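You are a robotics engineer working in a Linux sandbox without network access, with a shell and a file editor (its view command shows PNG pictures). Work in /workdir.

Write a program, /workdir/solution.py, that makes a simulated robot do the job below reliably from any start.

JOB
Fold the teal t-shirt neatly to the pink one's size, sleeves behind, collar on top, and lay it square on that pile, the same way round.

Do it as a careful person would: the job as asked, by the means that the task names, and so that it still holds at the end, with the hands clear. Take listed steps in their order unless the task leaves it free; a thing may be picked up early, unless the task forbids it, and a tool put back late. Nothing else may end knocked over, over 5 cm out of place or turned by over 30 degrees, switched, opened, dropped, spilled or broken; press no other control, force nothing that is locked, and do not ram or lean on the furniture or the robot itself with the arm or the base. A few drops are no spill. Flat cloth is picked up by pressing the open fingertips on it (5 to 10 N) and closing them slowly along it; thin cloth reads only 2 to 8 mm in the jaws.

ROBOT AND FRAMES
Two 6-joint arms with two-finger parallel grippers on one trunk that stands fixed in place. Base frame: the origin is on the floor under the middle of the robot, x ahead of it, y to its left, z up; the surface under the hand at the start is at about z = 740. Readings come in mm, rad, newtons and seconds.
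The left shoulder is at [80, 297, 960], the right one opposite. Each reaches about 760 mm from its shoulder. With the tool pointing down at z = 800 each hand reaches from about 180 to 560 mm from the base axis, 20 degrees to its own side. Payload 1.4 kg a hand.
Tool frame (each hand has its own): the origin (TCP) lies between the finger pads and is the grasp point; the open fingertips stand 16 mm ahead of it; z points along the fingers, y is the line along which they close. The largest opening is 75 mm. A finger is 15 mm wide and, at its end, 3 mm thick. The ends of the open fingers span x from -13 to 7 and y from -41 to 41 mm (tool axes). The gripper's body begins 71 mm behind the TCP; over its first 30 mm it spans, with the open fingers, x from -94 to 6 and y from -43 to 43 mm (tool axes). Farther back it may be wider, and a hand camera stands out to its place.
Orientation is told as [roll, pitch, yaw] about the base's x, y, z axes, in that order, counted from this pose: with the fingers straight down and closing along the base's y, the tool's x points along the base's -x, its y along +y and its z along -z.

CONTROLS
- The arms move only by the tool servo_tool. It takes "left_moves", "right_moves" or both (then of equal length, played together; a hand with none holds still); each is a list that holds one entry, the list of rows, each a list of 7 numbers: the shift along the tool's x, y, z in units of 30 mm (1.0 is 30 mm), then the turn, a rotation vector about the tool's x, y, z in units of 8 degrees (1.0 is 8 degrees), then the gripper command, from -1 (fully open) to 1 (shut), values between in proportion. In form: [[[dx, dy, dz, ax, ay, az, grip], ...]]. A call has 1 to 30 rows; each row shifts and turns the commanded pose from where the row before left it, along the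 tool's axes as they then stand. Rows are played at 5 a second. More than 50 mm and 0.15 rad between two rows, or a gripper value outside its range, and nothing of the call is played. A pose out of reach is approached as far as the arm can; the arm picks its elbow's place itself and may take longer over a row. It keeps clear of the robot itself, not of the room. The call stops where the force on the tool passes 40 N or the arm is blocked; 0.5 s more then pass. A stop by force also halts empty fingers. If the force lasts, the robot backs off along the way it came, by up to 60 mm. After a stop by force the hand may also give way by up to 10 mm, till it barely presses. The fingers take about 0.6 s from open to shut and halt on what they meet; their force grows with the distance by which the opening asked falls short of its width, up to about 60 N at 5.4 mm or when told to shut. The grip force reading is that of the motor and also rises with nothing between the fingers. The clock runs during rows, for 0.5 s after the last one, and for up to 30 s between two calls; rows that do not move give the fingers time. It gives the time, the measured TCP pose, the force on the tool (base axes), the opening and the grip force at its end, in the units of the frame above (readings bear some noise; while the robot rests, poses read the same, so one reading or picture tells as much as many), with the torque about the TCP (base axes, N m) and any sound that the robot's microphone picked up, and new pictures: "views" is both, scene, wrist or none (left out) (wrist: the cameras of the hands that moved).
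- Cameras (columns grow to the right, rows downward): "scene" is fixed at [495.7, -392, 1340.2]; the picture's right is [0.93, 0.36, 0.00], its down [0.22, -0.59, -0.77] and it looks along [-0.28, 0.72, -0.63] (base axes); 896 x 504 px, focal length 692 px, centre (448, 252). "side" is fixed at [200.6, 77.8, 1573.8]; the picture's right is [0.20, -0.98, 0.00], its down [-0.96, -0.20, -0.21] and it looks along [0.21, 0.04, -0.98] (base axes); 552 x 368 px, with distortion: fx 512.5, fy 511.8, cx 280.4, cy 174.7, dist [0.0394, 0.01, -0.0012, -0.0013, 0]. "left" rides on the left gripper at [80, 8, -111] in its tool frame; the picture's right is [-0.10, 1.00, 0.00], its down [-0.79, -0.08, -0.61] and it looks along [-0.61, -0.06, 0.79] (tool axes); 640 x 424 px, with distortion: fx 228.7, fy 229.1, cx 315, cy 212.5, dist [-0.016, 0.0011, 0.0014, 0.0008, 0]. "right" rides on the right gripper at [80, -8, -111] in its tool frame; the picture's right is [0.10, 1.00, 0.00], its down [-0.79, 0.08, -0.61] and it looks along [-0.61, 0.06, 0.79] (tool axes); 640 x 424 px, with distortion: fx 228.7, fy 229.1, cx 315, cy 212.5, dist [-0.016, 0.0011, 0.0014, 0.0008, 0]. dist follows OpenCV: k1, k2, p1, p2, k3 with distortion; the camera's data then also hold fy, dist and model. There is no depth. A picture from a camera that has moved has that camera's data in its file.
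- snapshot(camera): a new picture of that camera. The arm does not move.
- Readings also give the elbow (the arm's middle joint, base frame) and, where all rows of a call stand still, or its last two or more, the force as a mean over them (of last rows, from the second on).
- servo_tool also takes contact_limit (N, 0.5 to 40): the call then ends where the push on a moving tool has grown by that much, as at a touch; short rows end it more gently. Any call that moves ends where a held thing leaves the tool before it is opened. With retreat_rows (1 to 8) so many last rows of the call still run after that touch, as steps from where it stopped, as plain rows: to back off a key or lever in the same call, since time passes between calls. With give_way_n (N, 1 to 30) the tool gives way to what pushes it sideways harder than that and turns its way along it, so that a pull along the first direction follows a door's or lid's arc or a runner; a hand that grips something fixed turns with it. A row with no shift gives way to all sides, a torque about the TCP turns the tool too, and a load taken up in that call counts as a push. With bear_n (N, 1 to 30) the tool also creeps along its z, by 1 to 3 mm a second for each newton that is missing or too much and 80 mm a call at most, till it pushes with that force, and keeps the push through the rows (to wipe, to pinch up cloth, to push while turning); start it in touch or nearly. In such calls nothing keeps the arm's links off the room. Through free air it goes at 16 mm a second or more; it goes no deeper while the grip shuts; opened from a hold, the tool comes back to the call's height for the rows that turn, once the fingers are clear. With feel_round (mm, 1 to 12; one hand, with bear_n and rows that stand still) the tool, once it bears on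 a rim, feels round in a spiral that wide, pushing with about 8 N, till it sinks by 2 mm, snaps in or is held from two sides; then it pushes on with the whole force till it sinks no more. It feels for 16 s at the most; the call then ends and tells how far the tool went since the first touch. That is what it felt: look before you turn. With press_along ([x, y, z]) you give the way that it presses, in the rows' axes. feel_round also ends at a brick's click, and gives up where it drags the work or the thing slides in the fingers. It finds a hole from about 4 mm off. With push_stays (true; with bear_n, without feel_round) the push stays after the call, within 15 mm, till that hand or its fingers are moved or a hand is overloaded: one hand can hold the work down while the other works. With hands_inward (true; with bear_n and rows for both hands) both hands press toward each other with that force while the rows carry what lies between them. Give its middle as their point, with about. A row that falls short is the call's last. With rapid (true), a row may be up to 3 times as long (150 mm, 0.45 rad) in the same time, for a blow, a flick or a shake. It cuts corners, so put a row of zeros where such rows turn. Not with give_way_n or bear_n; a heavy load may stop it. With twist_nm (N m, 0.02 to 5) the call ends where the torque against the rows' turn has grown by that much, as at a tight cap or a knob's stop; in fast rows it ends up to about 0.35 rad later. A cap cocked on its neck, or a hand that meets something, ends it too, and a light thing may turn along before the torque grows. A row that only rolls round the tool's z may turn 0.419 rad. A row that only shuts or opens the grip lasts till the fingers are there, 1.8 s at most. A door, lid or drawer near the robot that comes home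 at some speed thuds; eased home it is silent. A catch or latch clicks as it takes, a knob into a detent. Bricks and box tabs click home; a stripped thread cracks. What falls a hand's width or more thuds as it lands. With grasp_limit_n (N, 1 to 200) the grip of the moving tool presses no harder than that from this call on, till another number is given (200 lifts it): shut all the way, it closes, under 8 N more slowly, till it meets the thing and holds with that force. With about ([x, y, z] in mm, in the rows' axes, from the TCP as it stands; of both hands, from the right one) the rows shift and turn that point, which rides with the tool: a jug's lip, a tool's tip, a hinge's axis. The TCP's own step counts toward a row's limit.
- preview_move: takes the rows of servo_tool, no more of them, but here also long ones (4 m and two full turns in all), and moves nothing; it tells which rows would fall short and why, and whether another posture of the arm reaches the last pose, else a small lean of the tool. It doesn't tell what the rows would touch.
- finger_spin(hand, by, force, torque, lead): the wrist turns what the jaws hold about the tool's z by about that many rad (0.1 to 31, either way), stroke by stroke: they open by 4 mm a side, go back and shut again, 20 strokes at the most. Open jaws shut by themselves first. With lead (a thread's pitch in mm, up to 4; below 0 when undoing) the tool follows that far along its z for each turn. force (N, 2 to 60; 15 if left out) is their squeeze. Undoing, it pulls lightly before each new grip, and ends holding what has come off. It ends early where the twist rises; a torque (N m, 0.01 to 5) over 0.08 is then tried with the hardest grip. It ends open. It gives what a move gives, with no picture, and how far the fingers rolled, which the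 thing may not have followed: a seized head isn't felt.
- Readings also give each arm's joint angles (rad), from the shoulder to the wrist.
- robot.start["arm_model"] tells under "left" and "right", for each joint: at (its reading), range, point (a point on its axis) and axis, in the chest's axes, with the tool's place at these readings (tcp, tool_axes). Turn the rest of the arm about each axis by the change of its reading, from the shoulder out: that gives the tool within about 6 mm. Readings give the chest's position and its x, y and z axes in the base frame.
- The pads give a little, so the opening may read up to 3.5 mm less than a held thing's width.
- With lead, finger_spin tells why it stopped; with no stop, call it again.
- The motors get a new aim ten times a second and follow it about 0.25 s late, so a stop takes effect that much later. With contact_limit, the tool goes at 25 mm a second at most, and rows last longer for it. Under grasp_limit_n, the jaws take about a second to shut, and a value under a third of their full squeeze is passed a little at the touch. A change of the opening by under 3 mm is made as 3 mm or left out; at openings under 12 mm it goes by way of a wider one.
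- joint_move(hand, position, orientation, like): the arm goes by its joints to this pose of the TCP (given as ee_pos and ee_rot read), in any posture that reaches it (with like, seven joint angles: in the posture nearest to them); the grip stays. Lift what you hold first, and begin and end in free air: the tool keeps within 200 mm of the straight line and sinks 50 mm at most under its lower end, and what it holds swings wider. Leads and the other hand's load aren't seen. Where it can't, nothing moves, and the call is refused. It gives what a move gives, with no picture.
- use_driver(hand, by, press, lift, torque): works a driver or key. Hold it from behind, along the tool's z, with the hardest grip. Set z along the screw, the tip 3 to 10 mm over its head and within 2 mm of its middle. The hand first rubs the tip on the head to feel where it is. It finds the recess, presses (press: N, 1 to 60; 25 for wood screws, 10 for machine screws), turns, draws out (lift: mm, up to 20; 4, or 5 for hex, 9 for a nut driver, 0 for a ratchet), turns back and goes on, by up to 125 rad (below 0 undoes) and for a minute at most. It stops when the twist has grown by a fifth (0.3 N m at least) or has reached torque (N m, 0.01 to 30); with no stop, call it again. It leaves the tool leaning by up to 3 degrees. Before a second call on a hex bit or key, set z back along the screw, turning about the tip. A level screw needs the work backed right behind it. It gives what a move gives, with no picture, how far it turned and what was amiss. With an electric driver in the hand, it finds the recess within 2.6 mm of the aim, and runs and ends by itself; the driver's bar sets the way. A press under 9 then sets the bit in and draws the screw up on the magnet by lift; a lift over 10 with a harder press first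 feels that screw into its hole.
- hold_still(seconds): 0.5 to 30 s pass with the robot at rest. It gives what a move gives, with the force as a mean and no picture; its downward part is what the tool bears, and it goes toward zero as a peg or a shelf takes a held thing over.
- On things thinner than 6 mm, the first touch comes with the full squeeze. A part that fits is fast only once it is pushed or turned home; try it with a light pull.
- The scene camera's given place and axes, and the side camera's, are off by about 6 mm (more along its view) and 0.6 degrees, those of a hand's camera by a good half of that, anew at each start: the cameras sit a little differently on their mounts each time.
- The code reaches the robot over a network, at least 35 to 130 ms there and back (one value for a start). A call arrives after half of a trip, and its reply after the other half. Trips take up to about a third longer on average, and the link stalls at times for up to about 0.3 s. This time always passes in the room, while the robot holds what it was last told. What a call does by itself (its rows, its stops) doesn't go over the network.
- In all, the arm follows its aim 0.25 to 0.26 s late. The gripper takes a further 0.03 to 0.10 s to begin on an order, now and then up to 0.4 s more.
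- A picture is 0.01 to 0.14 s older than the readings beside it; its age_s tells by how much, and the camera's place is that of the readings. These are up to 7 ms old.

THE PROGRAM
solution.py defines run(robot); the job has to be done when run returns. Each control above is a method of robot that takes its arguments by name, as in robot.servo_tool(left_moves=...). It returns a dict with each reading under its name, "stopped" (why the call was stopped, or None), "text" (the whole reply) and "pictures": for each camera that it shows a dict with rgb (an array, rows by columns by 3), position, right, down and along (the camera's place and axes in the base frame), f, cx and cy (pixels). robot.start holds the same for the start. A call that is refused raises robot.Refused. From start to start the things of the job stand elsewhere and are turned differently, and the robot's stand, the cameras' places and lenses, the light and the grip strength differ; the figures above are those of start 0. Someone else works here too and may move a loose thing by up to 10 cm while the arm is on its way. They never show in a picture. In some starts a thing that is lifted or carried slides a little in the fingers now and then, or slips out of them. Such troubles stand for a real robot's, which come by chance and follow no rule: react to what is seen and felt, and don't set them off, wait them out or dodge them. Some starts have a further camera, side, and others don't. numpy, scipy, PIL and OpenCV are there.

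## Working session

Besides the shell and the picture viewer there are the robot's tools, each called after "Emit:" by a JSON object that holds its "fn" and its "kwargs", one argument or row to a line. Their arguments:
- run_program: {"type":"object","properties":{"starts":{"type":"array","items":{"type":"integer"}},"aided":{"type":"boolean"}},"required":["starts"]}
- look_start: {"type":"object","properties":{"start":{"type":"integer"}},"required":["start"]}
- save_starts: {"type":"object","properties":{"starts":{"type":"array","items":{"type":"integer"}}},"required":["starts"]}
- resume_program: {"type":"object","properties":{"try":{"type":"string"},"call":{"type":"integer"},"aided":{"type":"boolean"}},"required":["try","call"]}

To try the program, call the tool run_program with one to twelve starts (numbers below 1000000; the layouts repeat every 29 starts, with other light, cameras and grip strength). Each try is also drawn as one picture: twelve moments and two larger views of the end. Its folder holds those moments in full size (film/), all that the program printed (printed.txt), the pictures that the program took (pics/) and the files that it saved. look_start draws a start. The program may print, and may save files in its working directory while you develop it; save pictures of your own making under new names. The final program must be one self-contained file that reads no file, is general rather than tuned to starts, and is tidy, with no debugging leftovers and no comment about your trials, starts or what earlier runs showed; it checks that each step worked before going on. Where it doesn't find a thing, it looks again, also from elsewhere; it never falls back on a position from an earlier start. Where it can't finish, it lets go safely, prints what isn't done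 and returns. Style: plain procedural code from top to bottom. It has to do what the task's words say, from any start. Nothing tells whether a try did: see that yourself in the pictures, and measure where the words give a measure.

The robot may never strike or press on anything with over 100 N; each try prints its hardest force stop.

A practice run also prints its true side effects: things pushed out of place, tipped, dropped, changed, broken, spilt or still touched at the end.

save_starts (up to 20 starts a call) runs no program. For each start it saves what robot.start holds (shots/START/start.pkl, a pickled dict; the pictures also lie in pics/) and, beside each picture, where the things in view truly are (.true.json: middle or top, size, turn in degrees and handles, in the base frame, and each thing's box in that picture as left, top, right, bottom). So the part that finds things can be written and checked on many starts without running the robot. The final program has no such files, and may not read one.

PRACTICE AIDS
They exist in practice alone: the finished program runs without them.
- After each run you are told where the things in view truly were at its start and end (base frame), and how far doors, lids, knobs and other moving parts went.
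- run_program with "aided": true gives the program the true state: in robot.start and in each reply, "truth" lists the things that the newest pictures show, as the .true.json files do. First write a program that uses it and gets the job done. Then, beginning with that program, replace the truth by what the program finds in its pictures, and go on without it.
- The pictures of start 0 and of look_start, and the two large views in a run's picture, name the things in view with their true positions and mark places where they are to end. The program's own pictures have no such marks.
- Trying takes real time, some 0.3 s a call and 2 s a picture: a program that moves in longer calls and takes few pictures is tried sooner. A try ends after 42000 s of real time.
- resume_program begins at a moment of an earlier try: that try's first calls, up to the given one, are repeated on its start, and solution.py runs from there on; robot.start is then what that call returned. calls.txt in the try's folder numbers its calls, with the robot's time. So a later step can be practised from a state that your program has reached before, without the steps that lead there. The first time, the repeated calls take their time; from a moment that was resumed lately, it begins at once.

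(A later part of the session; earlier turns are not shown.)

```bash
cd /workdir; cat src/a_head.py src/b_kin.py src/c_move.py
```

```text
"""Folds the teal t-shirt and lays it on the pile of folded shirts.

Both hands lift the shirt by its middle and lay it down again with its lower half behind. They then lift
it by its left fold line, so that the left side and sleeve drop behind, and lay it on the pile to and fro,
which puts the right side and sleeve behind too. Every grasp is aimed by the camera of the hand that does it.

Lengths are in mm and angles in degrees. A frame on the table is (x, y, heading); on a shirt, u runs toward
the collar and v to the left. A hand's aim is (x, y, z, yaw, tilt, roll) of its fingertips.
"""
import cv2
import numpy as np
from scipy.optimize import least_squares
from scipy.spatial import cKDTree
from scipy.spatial.transform import Rotation as Rot, Slerp

LEFT, RIGHT = HANDS = ('left', 'right')
SIDE = {LEFT: 1.0, RIGHT: -1.0}
MOUNT = {hand: np.array([60, 300 * SIDE[hand], 960]) for hand in HANDS}
LINKS = np.array([20, 264, 252.3, 74])   # from the mount to the shoulder, the elbow, the wrist's first and its second joint
UP = np.array([0, 0, 1.0])
DOWN = np.diag([-1.0, 1.0, -1.0])       # tool axes with the fingers straight down
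TIP = 16.0                              # fingertips ahead of the TCP
WRIST = np.array([-44, 0, -166 - TIP])  # from the fingertips, in the tool's axes
CAMERA = np.array([80, 0, -111 - TIP])  # likewise
STAND = (182, 865)                      # x of the front and z of the top of the robot's stand
TABLE = 740.0
CLOTH = TABLE + 2                       # top of the flat shirt
PILE_RIM = TABLE + 31                   # middle of the top shirt's rounded edge
PILE_TOP = TABLE + 41
PACKET = PILE_TOP + 15                  # rim of the folded shirt on the pile
TABLE_TOP = np.array([50, 950, -700, 600])   # the range of x and y in which things are looked for
TEAL = np.array([-0.57, -0.02])         # the shirt's tints in white light

HALF_SHIRT = [(0, 182), (292, 183), (293, 189), (281, 218), (286, 226), (377, 281), (386, 277), (447, 177),
              (466, 133), (485, 80), (500, 57), (491, 42), (487, 28), (484, 0)]
SHIRT = np.array(HALF_SHIRT + [(u, -v) for u, v in HALF_SHIRT[-2::-1]], float)

LENGTH = 484                            # from the hem to the back of the collar
CHEST = np.array([272, 400, -80, 80])   # the range of u and v that holds the print

OVERVIEW = {LEFT: np.array([305.0, 150, 1000, -12, 0, 0]), RIGHT: np.array([280.0, -100, 1000, 8, -5, 0])}
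ASIDE = {LEFT: np.array([260.0, 335, 1000, 0, 0, 0]), RIGHT: np.array([260.0, -420, 1000, 0, 0, 0])}
SURVEY = {LEFT: [(367, 110, 946, 59, -13, -1), (333, -10, 968, 36, 37, 70), (280, 170, 940, 29, -7, 64),
                 (400, 285, 1040, -27, 56, -62), (458, 285, 936, -91, -5, 1)],
          RIGHT: [(337, -134, 923, -12, -15, -8), (310, 130, 989, -18, 44, -68), (263, -27, 943, 36, 35, 67), (287, -44, 910, 79, -10, 3)]}
ERROR_SIZES = np.array([2, 1, 1.5, 2.5, 1.5, 2.5, 15, 10, 4, 4, 3, 6])   # of six joints, the arm's place and its camera's
VIEW_NOISE = np.array([0.5, 0.5, 0.5, 2.3, 2.3, 2.3])                    # of a camera's turn and place as one picture tells them

PINCH = 42                              # opening from which the cloth is pinched up
MIDDLE = 257                            # from the hem to the crease that halves the shirt
WIDE = 155                              # from the shirt's middle line to each hand on that crease
TAUT = 3                                # each hand draws the crease out by this much
BULGE = 4                               # a side fold bulges out over its fold line by this much
CORNER = 8                              # the left hand pinches the crease this far outside the left fold line
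SHOULDER = 27                           # the right hand's pinch lies this far short of the neck
SLACK = 5                               # cloth to spare between those two pinches while it hangs
AHEAD = 5                               # the shirt is trailed this far ahead, since it creeps toward the robot
DRAW = 32                               # after a pleat it is drawn ahead by this much as it touches down, lest its crease curl under
TRAIL = 250                             # the hands' height over the pile while they trail the shirt to the right
SWING = 87                              # how far to the right of the pile's middle they trail it
LEAD = 12                               # and how much farther the right hand goes
LANDINGS = 4                            # how often the shirt is laid on the pile at the most


# ---------------------------------------------------------------- arm geometry

def heading(degrees):
    return np.array([np.cos(np.radians(degrees)), np.sin(np.radians(degrees))])


def aim_at(spot, z, yaw, tilt=0, roll=0):
    return np.array([*spot, z, yaw, tilt, roll], float)


def tool_axes(yaw, tilt, roll):
    """Tool turned by yaw about the vertical, its fingers pointing ahead by tilt and to the right by roll."""
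    return Rot.from_euler('ZXY', [yaw, -roll, -tilt], degrees=True).as_matrix() @ DOWN


def outward(hand, point):
    """The level direction from the hand's shoulder to the point."""
    way = np.r_[point[:2] - MOUNT[hand][:2], 0]
    return way / np.linalg.norm(way)


def arm_angles(hand, tip, axes):
    """For each of these tool axes with the fingertips at tip: the arm's angles from the shoulder out, and its stretch."""
    x, z = axes[:, :, 0], axes[:, :, 2]
    wrist = tip + axes @ WRIST - MOUNT[hand]
    turn = np.arctan2(wrist[:, 1], wrist[:, 0])
    out = np.c_[np.cos(turn), np.sin(turn), 0 * turn]
    sideways = np.arcsin(np.clip(np.cross(out, z)[:, 2], -1, 1))
    pitch = np.arctan2((z * out).sum(1), z[:, 2]) % (2 * np.pi)
    ahead = (wrist * out).sum(1) - LINKS[0] - LINKS[3] * np.sin(pitch)
    up = wrist[:, 2] - LINKS[3] * np.cos(pitch)
    stretch = (ahead ** 2 + up ** 2 - LINKS[1] ** 2 - LINKS[2] ** 2) / (2 * LINKS[1] * LINKS[2])
    bend = np.arccos(np.clip(stretch, -1, 1))
    shoulder = np.arctan2(ahead, up) - np.arctan2(LINKS[2] * np.sin(bend), LINKS[1] + LINKS[2] * np.cos(bend))
    front = np.cos(pitch)[:, None] * out - np.sin(pitch)[:, None] * UP
    roll = np.arctan2((np.cross(front, x) * z).sum(1), (front * x).sum(1))
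    return np.array([turn, shoulder, bend, pitch - shoulder - bend, sideways, roll, stretch])


def effects(hand, tip, axes):
    """How each error of an arm turns (rows 0 to 2) and shifts (rows 3 to 5) its hand's camera about the fingertips.

    The errors are those of its six joints, of the place of the whole arm, and of the camera's place on the gripper.
    """
    turn, *bends = arm_angles(hand, tip, axes[None])[:4, 0]
    out, across = np.array([[np.cos(turn), np.sin(turn), 0], [-np.sin(turn), np.cos(turn), 0]])
    links = [np.sin(slope) * out + np.cos(slope) * UP for slope in (np.pi / 2, *np.cumsum(bends))]
    points = MOUNT[hand] + np.cumsum([0 * UP, *(LINKS[:, None] * links), 0 * UP], axis=0)
    pins = np.array([UP, across, across, across, np.cross(across, links[3]), axes[:, 2]])
    return np.block([[pins.T, np.zeros((3, 6))], [np.radians(np.cross(pins, tip - points)).T, np.eye(3), axes]])


def misreading(rig, hand, tip, axes):
    """The shift and the turn that take a pose of the fingertips as it is read to the true one."""
    twist = effects(hand, tip, axes)[:, :9] @ rig['errors'][hand][:9]
    return twist[3:], Rot.from_rotvec(twist[:3], degrees=True).as_matrix()


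def room(hand, tip, axes):
    """How far (about in rad) each of these tool axes, with the fingertips at tip, is from the arm's limits."""
    _, _, bend, nod, sideways, roll, stretch = arm_angles(hand, tip, axes)
    joints = [3 * (0.97 - stretch), 2.76 - bend, 1.5 - abs(nod - 0.24), 1.45 - abs(sideways), 2.0 - abs(roll)]
    bulk = np.array([[80, 0, -127], [-75, 20, -101], [-75, -20, -101], [-10, 25, -101], [-10, -25, -101]])
    points = tip + np.einsum('nij,kj->nki', axes, bulk)
    stand = np.maximum(points[..., 0] - STAND[0], points[..., 2] - STAND[1]) - [8, 31, 31, 23, 23]
    return np.min(joints + [stand.min(1) / 100], axis=0)


def posture(hand, tip, wanted, before):
    """Tool axes within reach that are nearest to those wanted: leaned along the arm and turned as little as may be."""
    if room(hand, tip, wanted[None])[0] > 0.03:
        return wanted
    lean, sway, turn = (a.ravel() for a in np.meshgrid(np.arange(-20, 96, 3.0), np.arange(-24, 25, 6.0), np.arange(-48, 49, 8.0)))
    x, y, _ = outward(hand, tip)
    axes = (Rot.from_rotvec(np.outer(lean, [y, -x, 0]) + np.outer(sway, [x, y, 0]), degrees=True)
            * Rot.from_rotvec(np.outer(turn, [0, 0, 1]), degrees=True)).as_matrix() @ wanted
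    jump = np.degrees(np.arccos(np.clip((np.einsum('nij,ij->n', axes, before) - 1) / 2, -1, 1)))
    cost = lean ** 2 + 2 * sway ** 2 + 2 * turn ** 2 + jump ** 2 + 1e6 * np.maximum(0.03 - room(hand, tip, axes), 0)
    return axes[cost.argmin()]


def as_read(rig, hand, aim):
    """The fingertips' place and the tool's axes as they will be read when the hand is truly at aim."""
    tip, axes = np.array(aim[:3], float), tool_axes(*aim[3:])
    shift, turn = misreading(rig, hand, tip, axes)
    return tip - shift, turn.T @ axes


def least_tilt(rig, hand, spot, yaw):
    """The smallest tilt with which the hand reaches this spot of the table at ease."""
    for tilt in range(46):
        tip, axes = as_read(rig, hand, aim_at(spot, TABLE, yaw, tilt))
        if room(hand, tip, axes[None])[0] > 0.06:
            break
    return tilt


def read_pose(rig, hand):
    """Where the fingertips are read to be, and the tool's axes."""
    axes = Rot.from_euler('xyz', rig['now'][hand + '_ee_rot']).as_matrix() @ DOWN
    return np.array(rig['now'][hand + '_ee_pos']) + TIP * axes[:, 2], axes


def fingertips(rig, hand):
    tip, axes = read_pose(rig, hand)
    return tip + misreading(rig, hand, tip, axes)[0]


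def grip_value(opening):
    return float(np.clip(1 - opening / 37.5, -1, 1))


def plan(rig, keys, speed):
    """Poses, row by row, through keys, each of which maps the hands that move to their aims; and each key's row."""
    hands = list(keys[0])
    tips = {h: [read_pose(rig, h)[0]] for h in hands}
    axes = {h: [read_pose(rig, h)[1]] for h in hands}
    last = {h: np.r_[fingertips(rig, h), rig['aim'][h][3:]] for h in hands}
    marks = []
    for key in keys:
        change = {h: np.array(key[h], float) - last[h] for h in hands}
        steps = int(max(np.abs(change[h] * [1, 1, 1, 2, 2, 2]).max() for h in hands) / 35) + 1
        for h in hands:
            for share in np.arange(1, steps + 1) / steps:
                tip, wanted = as_read(rig, h, last[h] + share * change[h])
                tips[h].append(tip)
                axes[h].append(posture(h, tip, wanted, axes[h][-1]))
            last[h] = np.array(key[h], float)
        marks.append(len(tips[hands[0]]) - 1)
    turns = {h: Rot.from_matrix(axes[h]) for h in hands}
    effort = np.max([np.linalg.norm(np.diff(tips[h], axis=0), axis=1) / (speed / 5) for h in hands]
                    + [(turns[h][:-1].inv() * turns[h][1:]).magnitude() / 0.13 for h in hands], axis=0)
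    clock = np.r_[0, np.cumsum(effort + 1e-6)]
    pace = np.r_[0, 0.5, np.ones(int(clock[-1])), 0.5]
    times = np.minimum(np.cumsum(pace) / pace.sum(), 1) * clock[-1]
    path = {h: (np.array([np.interp(times, clock, c) for c in np.transpose(tips[h])]).T,
                Slerp(clock, turns[h])(times).as_matrix()) for h in hands}
    return path, np.searchsorted(times, clock[marks] - 1e-6)


def rows_along(tips, axes, opening):
    shifts = np.einsum('nij,ni->nj', axes[:-1], np.diff(tips - TIP * axes[:, :, 2], axis=0)) / 30
    turns = Rot.from_matrix(axes[:-1].transpose(0, 2, 1) @ axes[1:]).as_rotvec(degrees=True) / 8
    return np.c_[shifts, turns, np.full(len(shifts), grip_value(opening))].tolist()


# ---------------------------------------------------------------- moving

class Trouble(Exception):
    """A step of the job did not work."""


class Slip(Trouble):
    """The shirt has slipped out of a hand."""


def play(rig, rows, **options):
    try:
        rig['now'] = rig['robot'].servo_tool(**{hand + '_moves': [rows[hand]] for hand in rows}, **options)
    except rig['robot'].Refused as refusal:
        rig['now'] = dict(rig['robot'].hold_still(seconds=0.5), stopped='refused: %s' % refusal)


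def holds(rig, hand):
    return rig['opening'][hand] == 0 and 1.2 < rig['now'][hand + '_grip_width'] < 12


def glide(rig, keys, speed=220, watch=True):
    """Moves the hands through keys, and makes sure that those which hold the shirt keep it."""
    holding = [hand for hand in HANDS if holds(rig, hand) and (watch or hand not in keys[0])]
    for _ in range(3):
        path, marks = plan(rig, keys, speed)
        for first in range(0, marks[-1], 30):
            part = slice(first, first + 31)
            play(rig, {h: rows_along(tips[part], axes[part], rig['opening'][h]) for h, (tips, axes) in path.items()})
            lost = [hand for hand in holding if not holds(rig, hand)]
            if rig['now']['stopped'] or lost:
                break
        row = first + np.argmin(sum(np.linalg.norm(path[h][0][part] - read_pose(rig, h)[0], axis=1) for h in path))
        reached = min(np.searchsorted(marks, row), len(keys) - 1)
        rig['aim'].update({h: np.array(keys[reached if rig['now']['stopped'] or lost else -1][h], float) for h in path})
        if lost:
            raise Slip('the shirt slipped out of the %s hand' % lost[0])
        if not rig['now']['stopped']:
            return
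        if not any(word in rig['now']['stopped'] for word in ('left the tool', 'refused')):
            break
        keys = keys[reached:]
    raise Trouble('an arm was stopped: ' + rig['now']['stopped'])


def shift(rig, hands, steps, watch=True):
    """Moves the hands by steps, each counted from where they are now."""
    tips = {h: fingertips(rig, h) for h in hands}
    glide(rig, [{h: (*(tips[h] + step), *rig['aim'][h][3:]) for h in hands} for step in steps], 125, watch)


def skid(rig, hand):
    """The way, in the tool's axes, by which the soft arm lets the fingertips skid under the pinching force."""
    tip, axes = read_pose(rig, hand)
    out = outward(hand, tip)
    return (5 + 36 * (axes[:, 2] @ out)) * out @ axes


def bear(rig, hand, openings, against_skid):
    """Presses the fingertips straight down while the fingers go through the openings."""
    step = -against_skid * skid(rig, hand) / 30 / len(openings)
    rows = [[*(step + [0.01 * (-1) ** i, 0, 0]).tolist(), 0, 0, 0, grip_value(opening)] for i, opening in enumerate(openings)]
    play(rig, {hand: rows}, bear_n=6, press_along=(-read_pose(rig, hand)[1][2]).tolist())


def set_fingers(rig, hands, opening):
    rig['opening'].update({h: opening for h in hands})
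    play(rig, {h: [[0, 0, 0, 0, 0, 0, grip_value(opening)]] * 2 for h in hands})


def let_go(rig, hands, away=(0, 0)):
    """Opens the fingers just enough and draws them off the cloth, a little toward away and then up."""
    set_fingers(rig, hands, 22)
    rig['picked'] = {h: aim for h, aim in rig['picked'].items() if h not in hands}
    shift(rig, hands, [(*away, 12), (*away, 70)])


def put_back(rig):
    """Lays what the hands still hold down where it was picked up, and lets go."""
    picked = rig['picked']
    if any(holds(rig, h) for h in picked):
        tips = {h: fingertips(rig, h) for h in picked}
        halfway = {h: aim_at((tips[h] + picked[h][:3])[:2] / 2, tips[h][2], *rig['aim'][h][3:]) for h in picked}
        glide(rig, [halfway, picked], 100, watch=False)
    let_go(rig, HANDS)


def draw_back(rig):
    """Takes both hands up and away; first the one that reaches farther across."""
    for hand in sorted(HANDS, key=lambda h: SIDE[h] * fingertips(rig, h)[1]):
        glide(rig, [{hand: OVERVIEW[hand]}])
```

```bash
cd /workdir; cat src/e_job.py
```

```text
# ---------------------------------------------------------------- looking for things

def look(rig, camera):
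    """A new picture; that of a hand's camera with the known errors of the arm's readings taken out."""
    view = read_picture(rig['robot'].snapshot(camera=camera)['pictures'][camera], rig['cast'][camera])
    if camera not in HANDS:
        return view
    tip, axes = read_pose(rig, camera)
    view.update(pivot=tip, free=~gripper_mask(view, tip, axes, rig['now'][camera + '_grip_width']))
    shift, turn = misreading(rig, camera, tip, axes)
    return displaced(dict(view, position=view['position'] + axes @ rig['errors'][camera][9:]), turn, shift)


def overview(rig, hands, step=(0, 0)):
    rig['opening'].update({h: 22 for h in hands})
    glide(rig, [{h: OVERVIEW[h] + aim_at(step, 0, 0) for h in hands}])


def find_shirt(rig, doubt=1.0):
    """The frame of the shirt while it lies flat, as all the cameras that see it agree on it."""
    for step in ((0, 0), (70, 60), (20, -90)):
        overview(rig, HANDS, step)
        fits = [search_shirt(look(rig, h), doubt) for h in HANDS]
        frames = [frame for frame, _, met in fits if met > 0.7]
        if frames:
            return np.mean(frames, axis=0)
    raise Trouble('I do not see the teal t-shirt lying flat')


def learn_errors(rig, hand, shirt):
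    """The hand looks at the flat shirt from several sides. Its known shape tells by how much the arm's readings are off."""
    rig['errors'][hand] = np.zeros(len(ERROR_SIZES))
    spread, good = np.diag(ERROR_SIZES ** 2), 0
    for aim in [OVERVIEW[hand], *SURVEY[hand]]:
        glide(rig, [{hand: aim}])
        view = look(rig, hand)
        frame, lean = shirt, np.zeros(3)
        for _ in range(2):
            frame, more, met = match(leaned(view, lean), flat_rim(view), OUTLINE, frame, 30)
            lean += more
        if met > 0.75:
            rig['chests'].append(chest_of(leaned(view, lean), frame, CLOTH))
            turn = Rot.from_rotvec([0, 0, shirt[2] - frame[2]], degrees=True) * Rot.from_rotvec([*lean[:2], 0], degrees=True)
            twist = np.r_[turn.as_rotvec(degrees=True), place(shirt, within(frame, view['pivot'])) - view['pivot'][:2], lean[2]]
            effect = effects(hand, *read_pose(rig, hand))
            gain = spread @ effect.T @ np.linalg.inv(effect @ spread @ effect.T + np.diag(VIEW_NOISE ** 2))
            rig['errors'][hand] += gain @ twist
            spread, good = spread - gain @ effect @ spread, good + 1
    glide(rig, [{hand: OVERVIEW[hand]}, {hand: ASIDE[hand]}])
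    return good >= 3


def calibrate(rig):
    """Finds the flat shirt, and by it the errors of both arms' readings."""
    for _ in range(3):
        before = look(rig, 'scene')
        shirt = find_shirt(rig, 10)
        frame, _, met = match(before, flat_rim(before), OUTLINE, shirt, 2)
        if met > 0.35 and abs(frame[2] - shirt[2]) < 10 and np.linalg.norm(frame[:2] - shirt[:2]) < 50:
            shirt = np.r_[(place(frame, (200, 0)) + place(shirt, (200, 0))) / 2 - 200 * heading(frame[2]), frame[2]]
        glide(rig, [{RIGHT: ASIDE[RIGHT]}])
        if all([learn_errors(rig, h, shirt) for h in HANDS]) and not stirred(before, look(rig, 'scene')):
            return shirt
    raise Trouble('I could not get my bearings from the teal t-shirt')


def spot_pile(rig):
    """Roughly the middle of the pink shirt."""
    for step in ((0, 0), (110, -110), (0, -280)):
        overview(rig, [RIGHT], step)
        patch = pink_patch(look(rig, RIGHT))
        if len(patch) > 4000:
            return patch.mean(0)
    raise Trouble('I do not see the pink t-shirt')


def find_pile(rig, middle):
    """The pink shirt's frame, size and outline, and from where it was seen; it is looked for first about the given middle."""
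    for _ in range(4):
        glide(rig, [{RIGHT: aim_at((max(0.7 * middle[0] + 47, 250), middle[1] + 215), 1005, -4, -4)}])
        view = look(rig, RIGHT)
        patch = pink_patch(view)
        if len(patch) < 4000:
            middle = spot_pile(rig)
            continue
        frame, length, widths = measure(patch, 0)
        model = model_of(view, pile_rim(view), frame, PILE_RIM)
        model = model[(abs(model[:, :2]) < np.array([length, widths.max()]) / 2 + 12).all(1)]
        if len(np.unique(np.arctan2(model[:, 1], model[:, 0]) // 0.1)) > 53 and np.linalg.norm(frame[:2] - middle) < 20:
            return dict(frame=frame, length=length, width=widths.max(), model=model, viewpoint=rig['aim'][RIGHT])
        middle = frame[:2]
    raise Trouble('I do not see the whole of the pink t-shirt')


def follow_pile(rig, pile, hand, leeway):
    """The pile's frame; a new one if the part of it that this hand's camera sees has moved by more than the leeway."""
    view = look(rig, hand)
    rim = pile_rim(view)
    view['free'] &= ~grown(view['teal'], 5)
    fits = [match(view, rim, pile['model'], moved(pile['frame'], u, v)) for u in (0, -70, 70) for v in (0, -70, 70)]
    frame, _, best = max(fits, key=lambda fit: fit[2])
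    stayed = any(met > 0.5 and np.linalg.norm(near[:2] - pile['frame'][:2]) < leeway for near, _, met in fits)
    return pile['frame'] if stayed or best < 0.8 or len(rim[0]) < 120 else frame


def find_halved(rig, crease):
    """The frames of the halved shirt's crease and collar; it is looked for about the given crease."""
    for step in ((-20, -20), (-20, -90), (40, 40)):
        glide(rig, [{LEFT: OVERVIEW[LEFT] + aim_at(step, 0, 0), RIGHT: aim_at((330, -220), 980, 20)}])
        view = look(rig, LEFT)
        shirt, alike = search_print(rig, view, moved(crease, -MIDDLE, 0), CLOTH + 6)
        edge, _, met = match(view, flat_rim(view), CREASE, moved(shirt, MIDDLE + 5, 0), 0.3)
        edge = moved(edge, 0, within(edge, place(shirt, (MIDDLE + 5, 0)))[1])
        reach = within(edge, largest_patch(from_above(view, view['teal'], CLOTH + 6, 2)))[:, 0]
        if alike > 0.7 and met > 0.4 and -35 < reach.min() and reach.max() < MIDDLE + 45:
            return edge, moved(shirt, LENGTH, 0)
    raise Trouble('the shirt does not lie neatly halved')


# ---------------------------------------------------------------- the job

def pinch(rig, grips, least=1.2, level=TABLE):
    """Pinches the cloth up at grips, (x, y, yaw, tilt) for each hand; tells whether it was there and is held."""
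    hands = list(grips)
    before = look(rig, 'scene')

    def over(height):
        return {h: aim_at((x, y), level + height, yaw, tilt) for h, (x, y, yaw, tilt) in grips.items()}

    rig['opening'].update({h: PINCH for h in hands})
    glide(rig, [over(90), over(40)])
    if not stirred(before, look(rig, 'scene')):
        glide(rig, [over(17)], 100)
        for hand in hands:
            bear(rig, hand, [PINCH] * 8, 0.4)
        for hand in hands:
            bear(rig, hand, [*range(PINCH - 4, 7, -4), 0, 0, 0], 0.9)
        set_fingers(rig, hands, 0)
        shift(rig, hands, [(0, 0, 50)], watch=False)
        if all(holds(rig, h) and rig['now'][h + '_grip_width'] > least for h in hands):
            rig['picked'].update(over(22))
            return True
        glide(rig, [over(22)], 100, watch=False)
        set_fingers(rig, hands, 22)
    shift(rig, hands, [(0, 0, 90)])
    return False


def take_middle(rig, shirt):
    """Both hands pinch the flat shirt half way up, near its sides."""
    def grip(hand, frame):
        spot, yaw = place(frame, (MIDDLE, SIDE[hand] * WIDE)), frame[2] + {LEFT: -80, RIGHT: 70}[hand]
        return (*spot, yaw, least_tilt(rig, hand, spot, yaw))

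    for _ in range(4):
        glide(rig, [{h: aim_at(grip(h, shirt)[:2], TABLE + 130, *grip(h, shirt)[2:]) for h in HANDS}])
        views = {h: look(rig, h) for h in HANDS}
        fits = {h: match(view, flat_rim(view), OUTLINE, shirt) for h, view in views.items()}
        if min(met for _, _, met in fits.values()) > 0.5 and pinch(rig, {h: grip(h, fits[h][0]) for h in HANDS}):
            return
        shirt = find_shirt(rig)
    raise Trouble('I could not pick up the shirt')


def halve(rig, crease):
    """Hangs the shirt from its middle and lays it down toward the robot, so that its lower half ends up behind."""
    def key(frame, u, height):
        return {h: aim_at(place(frame, (u, SIDE[h] * (WIDE + TAUT))), TABLE + height, frame[2] + {LEFT: -80, RIGHT: 70}[h], 5) for h in HANDS}

    middle = np.mean([fingertips(rig, h)[:2] for h in HANDS], axis=0)
    above = np.r_[place(crease, (MIDDLE + 12, 0)), crease[2]]
    start = np.r_[middle, crease[2]]
    glide(rig, [key(start + 0.15 * (above - start), 0, 170), key(start + 0.5 * (above - start), 0, 275), key(above, 0, 285)], 140)
    glide(rig, [key(crease, u, height) for u, height in ((MIDDLE + 5, 242), (170, 165), (98, 97), (20, 40), (0, 15))], 120, watch=False)
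    let_go(rig, HANDS, -15 * heading(crease[2]))


def take_side(rig, crease, fold):
    """Both hands pinch the halved shirt on its left fold line, the left one at the crease and the right one at the shoulder.

    Returns where they hold it, as u from the middle of its length, and how far the line between them is turned from the crease's normal.
    """
    for inward, least in ((3, 2.5), (7, 2.5), (10, 1.2), (14, 1.2)):
        crease, neck = find_halved(rig, crease)
        corner = place(crease, (inward, fold + CORNER))
        if pinch(rig, {LEFT: (*corner, crease[2] - 8, 4)}, least):
            break
    else:
        raise Trouble('I could not pick up the halved shirt')
    rig['picked'][LEFT] = aim_at(corner, TABLE + 35, crease[2] - 8, 12, 55)
    glide(rig, [rig['picked']], 125)
    neck, yaw = moved(neck, 0, 14, -4), crease[2] + 25
    spot = place(neck, (-SHOULDER, fold))
    tilt = least_tilt(rig, RIGHT, spot, yaw)
    glide(rig, [{RIGHT: aim_at(spot - (0, 120), TABLE + 170, yaw, tilt)}])
    for short in SHOULDER + 10 * np.arange(4):
        glide(rig, [{RIGHT: aim_at(spot - (0, 45), TABLE + 110, yaw, tilt)}])
        view = look(rig, RIGHT)
        found, _, met = match(view, flat_rim(view), COLLAR, neck, 0.3)
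        if met > 0.78 and np.linalg.norm(found[:2] - neck[:2]) < 25:
            neck = found
        spot = place(np.r_[neck[:2], crease[2]], (-short, fold))
        if pinch(rig, {RIGHT: (*spot, yaw, tilt)}, 3.5):
            along, aside = within((*corner, crease[2]), spot)
            start = (inward - along - short) / 2
            return {LEFT: start, RIGHT: start + np.hypot(along, aside) - SLACK}, np.degrees(np.arctan2(aside, along))
    raise Trouble('I could not pick up the shoulder')


def across(rig, aim):
    """The left hand's aim, tilted till it is within reach with the camera clear of the right shoulder; or None."""
    for tilt in sorted(range(-30, 11, 2), key=lambda tilt: abs(tilt - aim[4])):
        tilted = aim_at(aim[:2], aim[2], aim[3], tilt, aim[5])
        tip, axes = as_read(rig, LEFT, tilted)
        if room(LEFT, tip, axes[None])[0] > 0.035 and np.linalg.norm((tip + axes @ CAMERA - MOUNT[RIGHT])[:2]) > 118:
            return tilted


def lay_keys(rig, frame, held, fold, trim, draw=0):
    """The hands' aims for laying the hanging shirt on the pile: down on its left, trailing it to the right, and back in an arc.

    trim tells how much farther ahead to land it, and how much farther to the right to trail its crease and its shoulder;
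    draw, how far to draw it ahead as it touches down, if the robot's stand leaves room for that.
    """
    def key(v, height, turns, u, lead=0):
        return {h: aim_at(place(frame, (held[h] + u, v - (h == RIGHT) * lead)), PILE_TOP + height, frame[2] + turns[h][0], *turns[h][1:]) for h in HANDS}

    high = {LEFT: (0, -30, 82), RIGHT: (25, 52, -15)}
    far = {LEFT: (0, -30, 90), RIGHT: (18, 56, -4)}
    over = {LEFT: (-8, 0, 80), RIGHT: (25, 38, -18)}
    back = {LEFT: (-8, 0, 62), RIGHT: (25, 22, -20)}
    low = {LEFT: (-8, -9, 38), RIGHT: (25, 12, -10)}
    u, lead = AHEAD + trim[0], np.clip(LEAD + trim[2] - trim[1], 0, 30)
    draw = np.clip(place(frame, (held[LEFT] + u, 94))[0] - STAND[0] - 6, 0, draw)
    for swing in np.arange(SWING + trim[1], 20, -2):
        slant = TRAIL + min(0.45 * (SWING + trim[1] - swing), 16 + 0.4 * max(trim[1], 0))
        keys = [key(132, 400, high, u - draw), key(132, 370, high, u - draw), key(94, 313, high, u - draw),
                key(57, TRAIL + 15, high, u - 0.3 * draw), key(7, TRAIL, high, u), key(-swing, slant, far, u, lead),
                key(-swing, 208, far, u, lead), key(-0.38 * swing, 180, over, u, lead / 2), key(17, 125, back, u / 2)]
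        keys = [{**aims, LEFT: across(rig, aims[LEFT])} for aims in keys]
        if all(aims[LEFT] is not None for aims in keys):
            return keys + [key(59, 72, back, -1), key(fold - 30, 35, low, -3), key(fold - 16, 18, low, -3)]
    raise Trouble('the pile is out of reach')


def hang(rig, end):
    """Lifts the halved shirt off the table by its left fold line, and carries it part of the way to the aims end."""
    start = dict(rig['aim'])

    def between(way, turned, z):
        return {h: np.r_[start[h][:2] + way * (end[h] - start[h])[:2], z, start[h][3:] + turned * (end[h] - start[h])[3:]] for h in HANDS}

    glide(rig, [between(0.05, 0.3, TABLE + 170), between(0.2, 0.8, TABLE + 350), between(0.45, 0.8, PILE_TOP + 400)], 125)


def retake(rig, frame, keys, shoulder):
    """The right hand pinches the shoulder again where it let go, and both lift the shirt off the pile; tells whether they did."""
    yaw = frame[2] + 25
    for step in ((2, 18), (-4, 10)):
        spot = place((*shoulder, frame[2]), step)
        tilt = least_tilt(rig, RIGHT, spot, yaw)
        glide(rig, [{RIGHT: aim_at(spot + 40 * heading(frame[2] - 90), PILE_TOP + 190, yaw, tilt)}])
        if pinch(rig, {RIGHT: (*spot, yaw, tilt)}, 3.5, PILE_TOP + 14):
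            high = {h: keys[0][h] + aim_at(95 * heading(frame[2] - 90), -170, 0) for h in HANDS}
            glide(rig, [keys[-3], keys[-4], high, {h: high[h] + aim_at(50 * heading(frame[2] + 90), 170, 0) for h in HANDS}], 160)
            return True
    return False


def lay_on_pile(rig, pile, fold, held, turn):
    """Lays the halved shirt on the pile to and fro, so that both sides end up behind.

    The left hand keeps hold while the right one looks at the result; a shirt that lies badly is lifted and laid again.
    """
    trim, draw = np.array([np.clip(2 * turn - 7, -6, 8), 0, 0]), 0
    hang(rig, lay_keys(rig, pile['frame'], held, fold, trim)[0])
    pile['frame'] = follow_pile(rig, pile, LEFT, 45)
    away = 22 * heading(pile['frame'][2] + 90)
    for landing in range(1, LANDINGS + 1):
        frame = pile['frame']
        keys = lay_keys(rig, frame, held, fold, trim, draw)
        glide(rig, keys[:1], 125)
        glide(rig, keys[1:7], 110, watch=False)
        glide(rig, keys[7:], 110, watch=False)
        rig['picked'] = dict(keys[-1])
        if landing == LANDINGS or not holds(rig, LEFT):
            break
        glide(rig, [{LEFT: keys[-1][LEFT] + aim_at((0, 0), 3, 8, 3, 20)}], watch=False)
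        shoulder = fingertips(rig, RIGHT)[:2]
        let_go(rig, [RIGHT], away)
        faults, off = inspect(rig, pile)
        if max(faults.values()) <= 1 or not retake(rig, frame, keys, shoulder):
            glide(rig, [{LEFT: keys[-1][LEFT]}], watch=False)
            break
        if faults.get('it has a pleat', 0) > 1:
            off, draw = off + [10, 10, 0], DRAW
        trim = np.clip(trim + off * [0.6, -1, -1] - [0, 8, 8], -22, 22)
    let_go(rig, [h for h in HANDS if rig['opening'][h] == 0], away)


def over_pile(frame, way, yaw):
    """The right hand's aims for a way over the pile, each point of which is (u, v, height)."""
    return [{RIGHT: aim_at(place(frame, (u, v)), PILE_TOP + height, frame[2] + yaw)} for u, v, height in way]


def smooth(rig, frame):
    """Pats both side folds flat."""
    spots = [(-70, -85), (25, -85), (45, 80), (-55, 80)]
    draw_back(rig)
    rig['opening'][RIGHT] = 56
    glide(rig, over_pile(frame, [(*spots[0], 100)], 75))
    glide(rig, over_pile(frame, [(*spot, height) for spot in spots for height in (62, 2, 3, 62)], 75), 130)


def sides_of(patch, pile):
    """For the pile's far, left, near and right edge: how far each point of the patch lies beyond it, and where along it."""
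    half = np.array([pile['length'] + 2, pile['width'] + 6]) / 2
    return [sign * within(pile['frame'], patch)[:, [axis, 1 - axis]] - (half[axis], 0) for sign in (1, -1) for axis in (0, 1)]


def inspect(rig, pile):
    """Looks at the folded shirt from above. Where the pink shirt shows beside it, the pile's frame is put right.

    Returns each fault that it may have, as a share of what is allowed; and how far its near right corner lies beyond
    the pile's near edge, and its near and far right corners beyond the pile's right edge.
    """
    frame, teal, pink = pile['frame'], 0, 0
    rig['opening'][RIGHT] = 22
    for v in (45, -25):
        glide(rig, over_pile(frame, [(0, v, 260)], 88))
        view = look(rig, RIGHT)
        teal = np.maximum(teal, from_above(view, view['teal'], PACKET, 2))
        pink = np.maximum(pink, from_above(view, view['pink'] & view['free'], PILE_RIM, 2))
    patch = largest_patch(teal)
    shirt, alike = search_print(rig, view, moved(frame, -pile['length'] / 2 - MIDDLE, 0), PACKET)
    if len(patch) < 4000 or alike < 0.6:
        return {'the shirt does not lie on the pile with its front up': 2}, np.zeros(3)
    sides = sides_of(patch, pile)
    first, middle, last = (np.array([side[abs(side[:, 1] - at) < 25, 0].max(initial=-50) for side in sides]) for at in (-70, 0, 70))
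    beyond = np.array([side[:, 0].max() for side in sides])
    bare = np.array([side[:, 0].max() for side in sides_of(largest_patch(np.maximum(teal, pink)), pile)])
    bare *= (bare > 16) & (bare > beyond + 12)
    astray = bare[:2] - bare[2:]
    pile['frame'] = moved(frame, *astray)
    beyond -= np.r_[astray, -astray]
    collar = within(frame, place(shirt, (CHEST[1], 0)))[1]
    print('Its far, left, near and right edges lie %d, %d, %d and %d mm beyond those of the pink shirt.' % tuple(beyond))
    edges = (first + middle + last) / 3
    faults = {'it is not of the pink shirt\'s size': abs(edges[:2] + edges[2:]).max() / 25,
              'it does not lie on the pile edge to edge': abs(beyond).max() / 25,
              'it is not square': abs(last - first).max() / 30,
              'a part sticks out': max(side[:, 0].max() - edge for side, edge in zip(sides, middle)) / 15,
              'the collar is not in the middle': abs(collar) / 28,
              'it has a pleat': furrow(view, frame) / 0.2}
    return faults, np.array([last[2], last[3], first[3] + 5])


def do_job(rig):
    shirt = calibrate(rig)
    pile = find_pile(rig, spot_pile(rig))
    fold = pile['width'] / 2 - BULGE
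    beside = max(place(pile['frame'], (u, pile['width'] / 2))[1] for u in (-120, 120)) + 185
    crease = np.array([298, np.clip(beside, -10, 30), 0])
    halved = False
    for _ in range(4):
        try:
            if not halved:
                take_middle(rig, shirt)
                halve(rig, crease)
                halved = True
            glide(rig, [{RIGHT: pile['viewpoint']}])
            pile['frame'] = follow_pile(rig, pile, RIGHT, 10)
            lay_on_pile(rig, pile, fold, *take_side(rig, crease, fold))
            smooth(rig, pile['frame'])
            return [fault for fault, share in inspect(rig, pile)[0].items() if share > 1]
        except Slip as slip:
            print('Starting this step again:', slip)
            put_back(rig)
            draw_back(rig)
    raise Trouble('the shirt kept slipping out of the fingers')


def run(robot):
    rig = dict(robot=robot, now=robot.start, opening={h: 75 for h in HANDS}, aim={h: np.zeros(6) for h in HANDS},
               errors={h: np.zeros(len(ERROR_SIZES)) for h in HANDS}, chests=[], picked={},
               cast={camera: colour_cast(picture) for camera, picture in robot.start['pictures'].items()})
    try:
        wrong = do_job(rig)
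    except Trouble as trouble:
        wrong = [str(trouble)]
    try:
        if rig['picked']:
            put_back(rig)
        draw_back(rig)
    except Trouble as trouble:
        set_fingers(rig, HANDS, 75)
        wrong.append(str(trouble))
    print('Not done: ' + '; '.join(wrong) + '.' if wrong else 'Done: the teal t-shirt lies folded on the pile.')
```

```bash
cd /workdir; cat src/d_see.py; cat dev/x_dev.py; cat dev/var.py
```

```text
# ---------------------------------------------------------------- seeing

def place(frame, points):
    """Points given in a frame on the table, in the base frame."""
    cos, sin = heading(frame[2])
    return np.asarray(points, float)[..., :2] @ [[cos, sin], [-sin, cos]] + frame[:2]


def moved(frame, u, v, turn=0):
    """The frame that lies at (u, v) in this one."""
    return np.r_[place(frame, (u, v)), frame[2] + turn]


def within(frame, points):
    """Points given in the base frame, in a frame on the table."""
    cos, sin = heading(frame[2])
    return (np.asarray(points, float)[..., :2] - frame[:2]) @ [[cos, -sin], [sin, cos]]


def along_outline(corners, z):
    """Points 1 mm apart round a polygon, at the height z."""
    ring = np.vstack([corners, corners[:1]])
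    way = np.r_[0, np.cumsum(np.linalg.norm(np.diff(ring, axis=0), axis=1))]
    at = np.arange(0, way[-1])
    return np.c_[np.interp(at, way, ring[:, 0]), np.interp(at, way, ring[:, 1]), np.full(len(at), z)]


OUTLINE = along_outline(SHIRT, CLOTH)
CREASE = np.array([(0, v, CLOTH + 2) for v in range(-150, 151)])
COLLAR = OUTLINE[OUTLINE[:, 0] > LENGTH - 9] + [-LENGTH, 0, 4]


def tints(rgb):
    """Red and blue against green, as logarithms, so that shade does not change them."""
    shade = np.log(cv2.GaussianBlur(rgb.astype(np.float32), (0, 0), 1.0) + 6)
    return shade[..., [0, 2]] - shade[..., [1]]


def colour_cast(picture):
    """How far a camera's colours are off, as the teal shirt shows it."""
    tint = tints(picture['rgb']).reshape(-1, 2)
    teal = tint[tint[:, 0] < -0.38]
    return np.median(teal, axis=0) - TEAL if len(teal) > 2000 else np.zeros(2)


def to_pixels(view, points):
    seen = (points - view['position']) @ view['axes'].T
    return seen[:, :2] / np.maximum(seen[:, 2:], 1.0) * np.diag(view['lens'])[:2] + view['lens'][:2, 2]


def to_level(view, pixels, z):
    rays = np.c_[pixels, np.ones(len(pixels))] @ np.linalg.inv(view['lens']).T @ view['axes']
    return view['position'] + rays * (z - view['position'][2]) / np.minimum(rays[:, 2:], -1e-3)


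def read_picture(picture, cast):
    """A picture without its lens distortion, sorted into colours."""
    lens = np.array([[picture['f'], 0, picture['cx']], [0, picture.get('fy', picture['f']), picture['cy']], [0, 0, 1]])
    rgb = cv2.undistort(picture['rgb'], lens, np.array(picture.get('dist', np.zeros(5)), float))
    red, blue = np.moveaxis(tints(rgb) - cast, -1, 0)
    sure = (red < -0.38) & (abs(blue) < 0.15)
    teal = (red < -0.2) & grown(sure, 3)
    position = np.array(picture['position'], float)
    return dict(lens=lens, position=position, pivot=position, free=np.ones_like(teal), teal=teal, shade=np.log(cv2.GaussianBlur(rgb[..., 1], (0, 0), 1.0) + 6.0),
                axes=np.array([picture['right'], picture['down'], picture['along']], float),
                wood=(red > 0.04) & (red < 0.42) & (blue < -0.16),
                pink=(red + blue > 0.12) & (blue > -0.1) & (red < 0.6) & (rgb[..., 0] > 70))


def gripper_mask(view, tip, axes, opening):
    """The part of a hand camera's picture that its gripper may hide."""
    ends = [(x, y * (opening / 2 + 7), 4) for x in (-17, 11) for y in (-1, 1)]
    body = [(x, y * 54, z) for x in (-96, 10) for y in (-1, 1) for z in (-75, -117)]
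    hull = cv2.convexHull(to_pixels(view, tip + np.array(ends + body) @ axes.T).astype(np.int32))
    return cv2.fillConvexPoly(np.zeros(view['teal'].shape, np.uint8), hull, 1) > 0


def grown(mask, pixels):
    return cv2.dilate(mask.astype(np.uint8), np.ones((2 * pixels + 1, 2 * pixels + 1))) > 0


def displaced(view, turn, shift):
    """The view with its camera turned about the pivot and shifted."""
    pivot = view['pivot'] + shift
    return dict(view, axes=view['axes'] @ turn.T, pivot=pivot, position=pivot + turn @ (view['position'] - view['pivot']))


def leaned(view, lean):
    """The view with its camera turned about the x and y axes by lean[:2], and raised by lean[2]."""
    return displaced(view, Rot.from_rotvec([*lean[:2], 0], degrees=True).as_matrix(), [0, 0, lean[2]])


def rim_of(inside, outside):
    """Pixels on the rim of the patches of inside where outside borders them, and the rim's normals there."""
    soft = cv2.GaussianBlur(inside.astype(np.float32), (0, 0), 1.5)
    rims = cv2.findContours((soft > 0.5).astype(np.uint8), cv2.RETR_LIST, cv2.CHAIN_APPROX_NONE)[0]
    pixels = np.vstack([np.zeros((0, 2), int)] + [rim[:, 0] for rim in rims if len(rim) > 30])
    pixels = pixels[np.pad(grown(outside, 4)[3:-3, 3:-3], 3)[pixels[:, 1], pixels[:, 0]]]
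    slope = np.dstack(np.gradient(soft)[::-1])[pixels[:, 1], pixels[:, 0]]
    normals = -slope / (np.linalg.norm(slope, axis=1, keepdims=True) + 1e-6)
    return pixels + 0.5 * normals, normals


def from_above(view, picture, z, step, frame=(0, 0, 0), box=TABLE_TOP):
    """A box of the frame on the level z, as seen from above: cell (i, j) lies at step * (i, j) from the box's corner."""
    cells = np.moveaxis(np.mgrid[box[0]:box[1]:step, box[2]:box[3]:step], 0, -1)
    points = np.c_[place(frame, cells).reshape(-1, 2), np.full(cells.size // 2, z)]
    pixels = to_pixels(view, points).reshape(cells.shape).astype(np.float32)
    return cv2.remap(picture.astype(np.float32), pixels, None, cv2.INTER_LINEAR)


def largest_patch(top):
    """Points 2 mm apart that fill the hull of the largest patch in a picture of the table top from above."""
    top = cv2.morphologyEx((top > 0.5).astype(np.uint8), cv2.MORPH_OPEN, np.ones((3, 3)))
    rims = cv2.findContours(top, cv2.RETR_EXTERNAL, cv2.CHAIN_APPROX_SIMPLE)[0]
    patch = np.zeros_like(top)
    if rims:
        cv2.fillPoly(patch, [cv2.convexHull(max(rims, key=cv2.contourArea))], 1)
    return 2.0 * np.argwhere(patch) + TABLE_TOP[::2]


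def pink_patch(view):
    return largest_patch(from_above(view, view['pink'], PILE_RIM, 2))


def measure(patch, near):
    """The frame in the middle of a four-sided patch, headed about along near; its length, and its widths along it."""
    edge = cv2.minAreaRect(patch.astype(np.float32))[2]
    frame = np.r_[patch.mean(0), near + (edge - near + 45) % 90 - 45]
    for _ in range(3):
        u, v = within(frame, patch).T
        bands = np.linspace(u.min() + 45, u.max() - 45, 9)
        sides = np.array([(v[abs(u - band) < 3].min(), v[abs(u - band) < 3].max()) for band in bands])
        slope, offset = np.polyfit(bands, sides.mean(1), 1)
        frame = np.r_[place(frame, [(u.min() + u.max()) / 2, offset]), frame[2] + np.degrees(slope)]
    return frame, np.ptp(u), np.ptp(sides, axis=1)


def flat_rim(view):
    return rim_of(view['teal'], view['wood'])


def pile_rim(view):
    return rim_of(view['pink'], ~grown(view['teal'] | ~view['free'], 9))


def model_of(view, rim, frame, z):
    """A rim as points in the frame, to find the same thing again from elsewhere."""
    points = within(frame, to_level(view, rim[0], z))
    return np.c_[points, np.full(len(points), z)]


def match(view, rim, model, frame, doubt=1.0):
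    """Lays the model's points on the rim. The camera may lean a little, the more the greater the doubt about it.

    Returns the model's frame, the lean, and the share of the model in view that has met the rim.
    """
    pixels, normals = rim
    if len(pixels) < 60:
        return np.array(frame), np.zeros(3), 0.0

    def drawn(guess, points):
        return to_pixels(leaned(view, guess[3:]), np.c_[place(guess, points), points[:, 2]])

    def misses(guess, points, weight):
        return np.r_[weight * ((drawn(guess, points) - pixels) * normals).sum(1), (guess - start) / leeway]

    guess = start = np.r_[frame, 0, 0, 0].astype(float)
    leeway = np.r_[10, 10, 3, doubt * np.array([0.05, 0.05, 0.3])]
    for reach in (25, 25, 18, 12, 8, 8, 5, 3, 2, 2):
        gaps, nearest = cKDTree(drawn(guess, model)).query(pixels)
        guess = least_squares(misses, guess, args=(model[nearest], 1 / (1 + (gaps / reach) ** 2)), max_nfev=4).x
    spots = drawn(guess, model)
    inside = spots[(spots > 0).all(1) & (spots < np.array(view['free'].shape[::-1]) - 1).all(1)]
    inside = inside[view['free'][inside[:, 1].astype(int), inside[:, 0].astype(int)]]
    return guess[:3], guess[3:], (cKDTree(pixels).query(inside)[0] < 3).sum() / max(len(inside), 150)


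def search_shirt(view, doubt):
    """The best match of the flat shirt's outline anywhere in view."""
    top = from_above(view, view['teal'] * 1.0 - view['wood'], CLOTH, 5)
    rim, fits = flat_rim(view), []
    for angle in range(-40, 41, 10):
        frame = np.r_[-300 * heading(angle), angle]
        shape = cv2.fillPoly(np.zeros((141, 141), np.uint8), [(place(frame, SHIRT)[:, ::-1] / 5 + 70).round().astype(np.int32)], 1)
        score = cv2.filter2D(top, -1, (2.0 * shape - grown(shape, 8)).astype(np.float32), borderType=cv2.BORDER_CONSTANT)
        frame[:2] += 5.0 * np.array(np.unravel_index(score.argmax(), score.shape)) + TABLE_TOP[::2]
        fits.append(match(view, rim, OUTLINE, frame, doubt))
    return max(fits, key=lambda fit: fit[2])


def chest_of(view, frame, z, margin=0):
    """What is not teal on the chest of a shirt that lies in this frame, seen from above."""
    return from_above(view, view['free'] & ~view['teal'], z, 2, frame, CHEST + margin * np.array([-1, 1, -1, 1]))


def search_print(rig, view, frame, z):
    """The shirt's frame, as the print on its chest tells it, looked for about the given one; and how alike the print is."""
    known, middle, fits = np.sort(rig['chests'], axis=0)[-2], CHEST[:2].mean(), []
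    for angle in frame[2] + np.arange(-20, 21):
        turned = np.r_[place(frame, (middle, 0)) - middle * heading(angle), angle]
        score = cv2.matchTemplate(chest_of(view, turned, z, 130), known, cv2.TM_CCOEFF_NORMED)
        fits.append((np.r_[place(turned, 2 * np.array(np.unravel_index(score.argmax(), score.shape)) - 130), angle], score.max()))
    return max(fits, key=lambda fit: fit[1])


def furrow(view, frame):
    """How dark a line of shade runs across the near right quarter of the folded shirt, as a pleat there casts it."""
    teal, shade = (from_above(view, view[layer], PACKET, 1, frame, (-145, 0, -120, -30)) for layer in ('teal', 'shade'))
    dips = cv2.morphologyEx(cv2.blur(shade * (teal > 0.99), (9, 1)), cv2.MORPH_BLACKHAT, np.ones((25, 1)))
    return np.percentile((dips * ~grown(teal < 0.99, 5))[20:125, 10:80].max(0), 65)


def stirred(before, after):
    """Whether the shirt has moved between two pictures of a fixed camera."""
    changed = before['teal'] & after['wood'] | before['wood'] & after['teal']
    return (~grown(~changed, 4)).sum() > 150


# ---- dev logging (not part of the final program)
import os, time, traceback, sys, pickle
np.set_printoptions(precision=1, suppress=True, linewidth=200)
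LOG = open('log.txt', 'w'); T0 = time.time(); N = [0]; RIG = []; PAT = 0
def log(*a): LOG.write(' '.join(str(x) for x in a) + '\n'); LOG.flush()
def start_number(): return int(os.environ.get('DRY') or os.getcwd().split('start')[-1])
def stage():
    names = [f.name for f in traceback.extract_stack()]; names = names[names.index("run") + 2:] if 'run' in names else names
    return '/'.join(n for n in dict.fromkeys(names) if n not in ('stage', 'play', 'glide', 'match', 'run', 'look', 'logged', '<dictcomp>', '<listcomp>', 'servo_tool', 'do_job'))[:30]
_play, _match, _look, _run, _measure, _stirred = play, match, look, run, measure, stirred
def true_teal(r):
    for t in r.get('truth', []):
        if 'teal' in t['name']: log('   TRUE', np.array(t['own_corners']).astype(int).tolist(), t['neck'], t['top_z'], 'wall %.0f' % (time.time() - T0))
def play(rig, rows, **kw):
    RIG[:] = [rig]
    st = stage(); extra = (st in SHOW) and 'bear_n' not in kw
    _play(rig, rows, **kw, **({'views': 'both'} if extra else {})); r = rig['now']; N[0] += 1
    for h in rows:
        log('%3d %-26s t=%.1f %s' % (N[0], st, r['clock'], h[0]), fingertips(rig, h), np.degrees(r[h + '_ee_rot']).round(), 'F', np.array(r[h + '_ft_force']).round(), 'w', r[h + '_grip_width'], r[h + '_grasp_force'], r['stopped'] or '', 'wall %.0f' % (time.time() - T0))
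    for l in r['text'].split('\n'):
        if 'reach' in l or 'sound' in l or 'left the' in l: log('   !!', l[:200])
    if extra: true_teal(r)
SHOW = ('lay_on_pile',)
def look(rig, camera):
    N[0] += 1; v = _look(rig, camera)
    if not os.environ.get('DRY'): pickle.dump({k: v[k] for k in ('lens', 'position', 'pivot', 'axes')}, open('view_%03d_%s.pkl' % (N[0], camera), 'wb'))
    return v
def match(view, rim, model, frame, *a):
    r = _match(view, rim, model, frame, *a)
    if 'search' in [f.name[:6] for f in traceback.extract_stack()] or 'learn' in stage(): return r
    log('    match', stage(), 'frame', r[0], 'moved', r[0] - frame, 'lean', r[1], 'met %.2f' % r[2], len(rim[0])); return r
def stirred(a, b):
    log('    stirred', [int((~grown(~(a['teal'] & b['wood'] | a['wood'] & b['teal']), k)).sum()) for k in (0, 2, 4)]); return _stirred(a, b)
def measure(patch, near):
    r = _measure(patch, near); log('    measure', stage(), r[0], 'len %.0f' % r[1], r[2].round()); return r
def logged(f):
    def logged(*a):
        r = f(*a); log('  =', f.__name__, {k: v for k, v in r.items() if k not in ('model', 'viewpoint')} if isinstance(r, dict) else r, a[0]['errors'] if f.__name__ == 'calibrate' else ''); return r
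    return logged
calibrate, find_pile, search_shirt, search_print, find_halved, follow_pile, take_side = (logged(f) for f in (calibrate, find_pile, search_shirt, search_print, find_halved, follow_pile, take_side))
_pinch = pinch
def pinch(rig, grips, *a):
    log('  grips', {h: np.array(g) for h, g in grips.items()}); return _pinch(rig, grips, *a)
def run(robot):
    v = VAR.get(start_number(), {}); globals().update(v); log('VAR', v)
    _run(robot)
K = [0]
def shoot(rig, name, cams=(RIGHT,)):
    for cam in cams:
        if cam not in rig['cast']: continue
        r = rig['robot'].snapshot(camera=cam); p = dict(r['pictures'][cam]); K[0] += 1
        if cam in HANDS:
            tip, axes = read_pose(rig, cam); sh, turn = misreading(rig, cam, tip, axes)
            v = displaced(dict(position=np.array(p['position']) + axes @ rig['errors'][cam][9:], pivot=tip, axes=np.array([p['right'], p['down'], p['along']])), turn, sh)
            p.update(position=v['position'], right=v['axes'][0], down=v['axes'][1], along=v['axes'][2]); p['free'] = ~gripper_mask(dict(v, lens=np.array([[p['f'], 0, p['cx']], [0, p['f'], p['cy']], [0, 0, 1]]), teal=p['rgb'][..., 0]), tip + sh, turn @ axes, 22); true_teal(r)
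        cv2.imwrite('m_%02d_%s_%s.png' % (K[0], name, cam), p['rgb'][..., ::-1]); pickle.dump({k: v for k, v in p.items() if k != 'rgb'}, open('m_%02d_%s_%s.pkl' % (K[0], name, cam), 'wb'))
def at(f, u, v, z, yaw, tilt=0, roll=0): return {RIGHT: aim_at(place(f, (u, v)), PILE_TOP + z, f[2] + yaw, tilt, roll)}
def top(rig, f, name):
    glide(rig, [at(f, -10, -60, 215, 80)]); shoot(rig, name, (RIGHT, 'scene'))
def scan(rig, f, name):
    keep = rig['opening'][RIGHT]; rig['opening'][RIGHT] = 22
    for u, v in ((-30, -50), (20, -50), (20, 10), (-30, 10), (-30, 70), (20, 70)):
        glide(rig, [at(f, u, v, 130, 80)]); shoot(rig, 'n' + name)
    top(rig, f, name); rig['opening'][RIGHT] = keep
furrow = (lambda f: lambda *a: (lambda r: (log('  = furrow %.2f' % r), r)[1])(f(*a)))(furrow)
_lay_keys = lay_keys
def lay_keys(rig, frame, *a):
    r = _lay_keys(rig, frame, *a); log('  = widest_swing', within(frame, r[5][LEFT])[1].round(), [int(k[LEFT][4]) for k in r[:9]], 'draw', a[3:], 'trim', a[2]); return r
_inspect = inspect; INS = [0]; SCAN = 0
def inspect(rig, pile):
    r = _inspect(rig, pile); INS[0] += 1; name = 'i%d' % INS[0] if 'lay_on' in stage() else 'end'
    log('  = inspect', name, np.array(list(r[0].values())).round(2).tolist(), r[1])
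    if not os.environ.get('DRY'): scan(rig, pile['frame'], 'end') if SCAN and name == 'end' else shoot(rig, name, (RIGHT,))
    return r
VAR = {}
```

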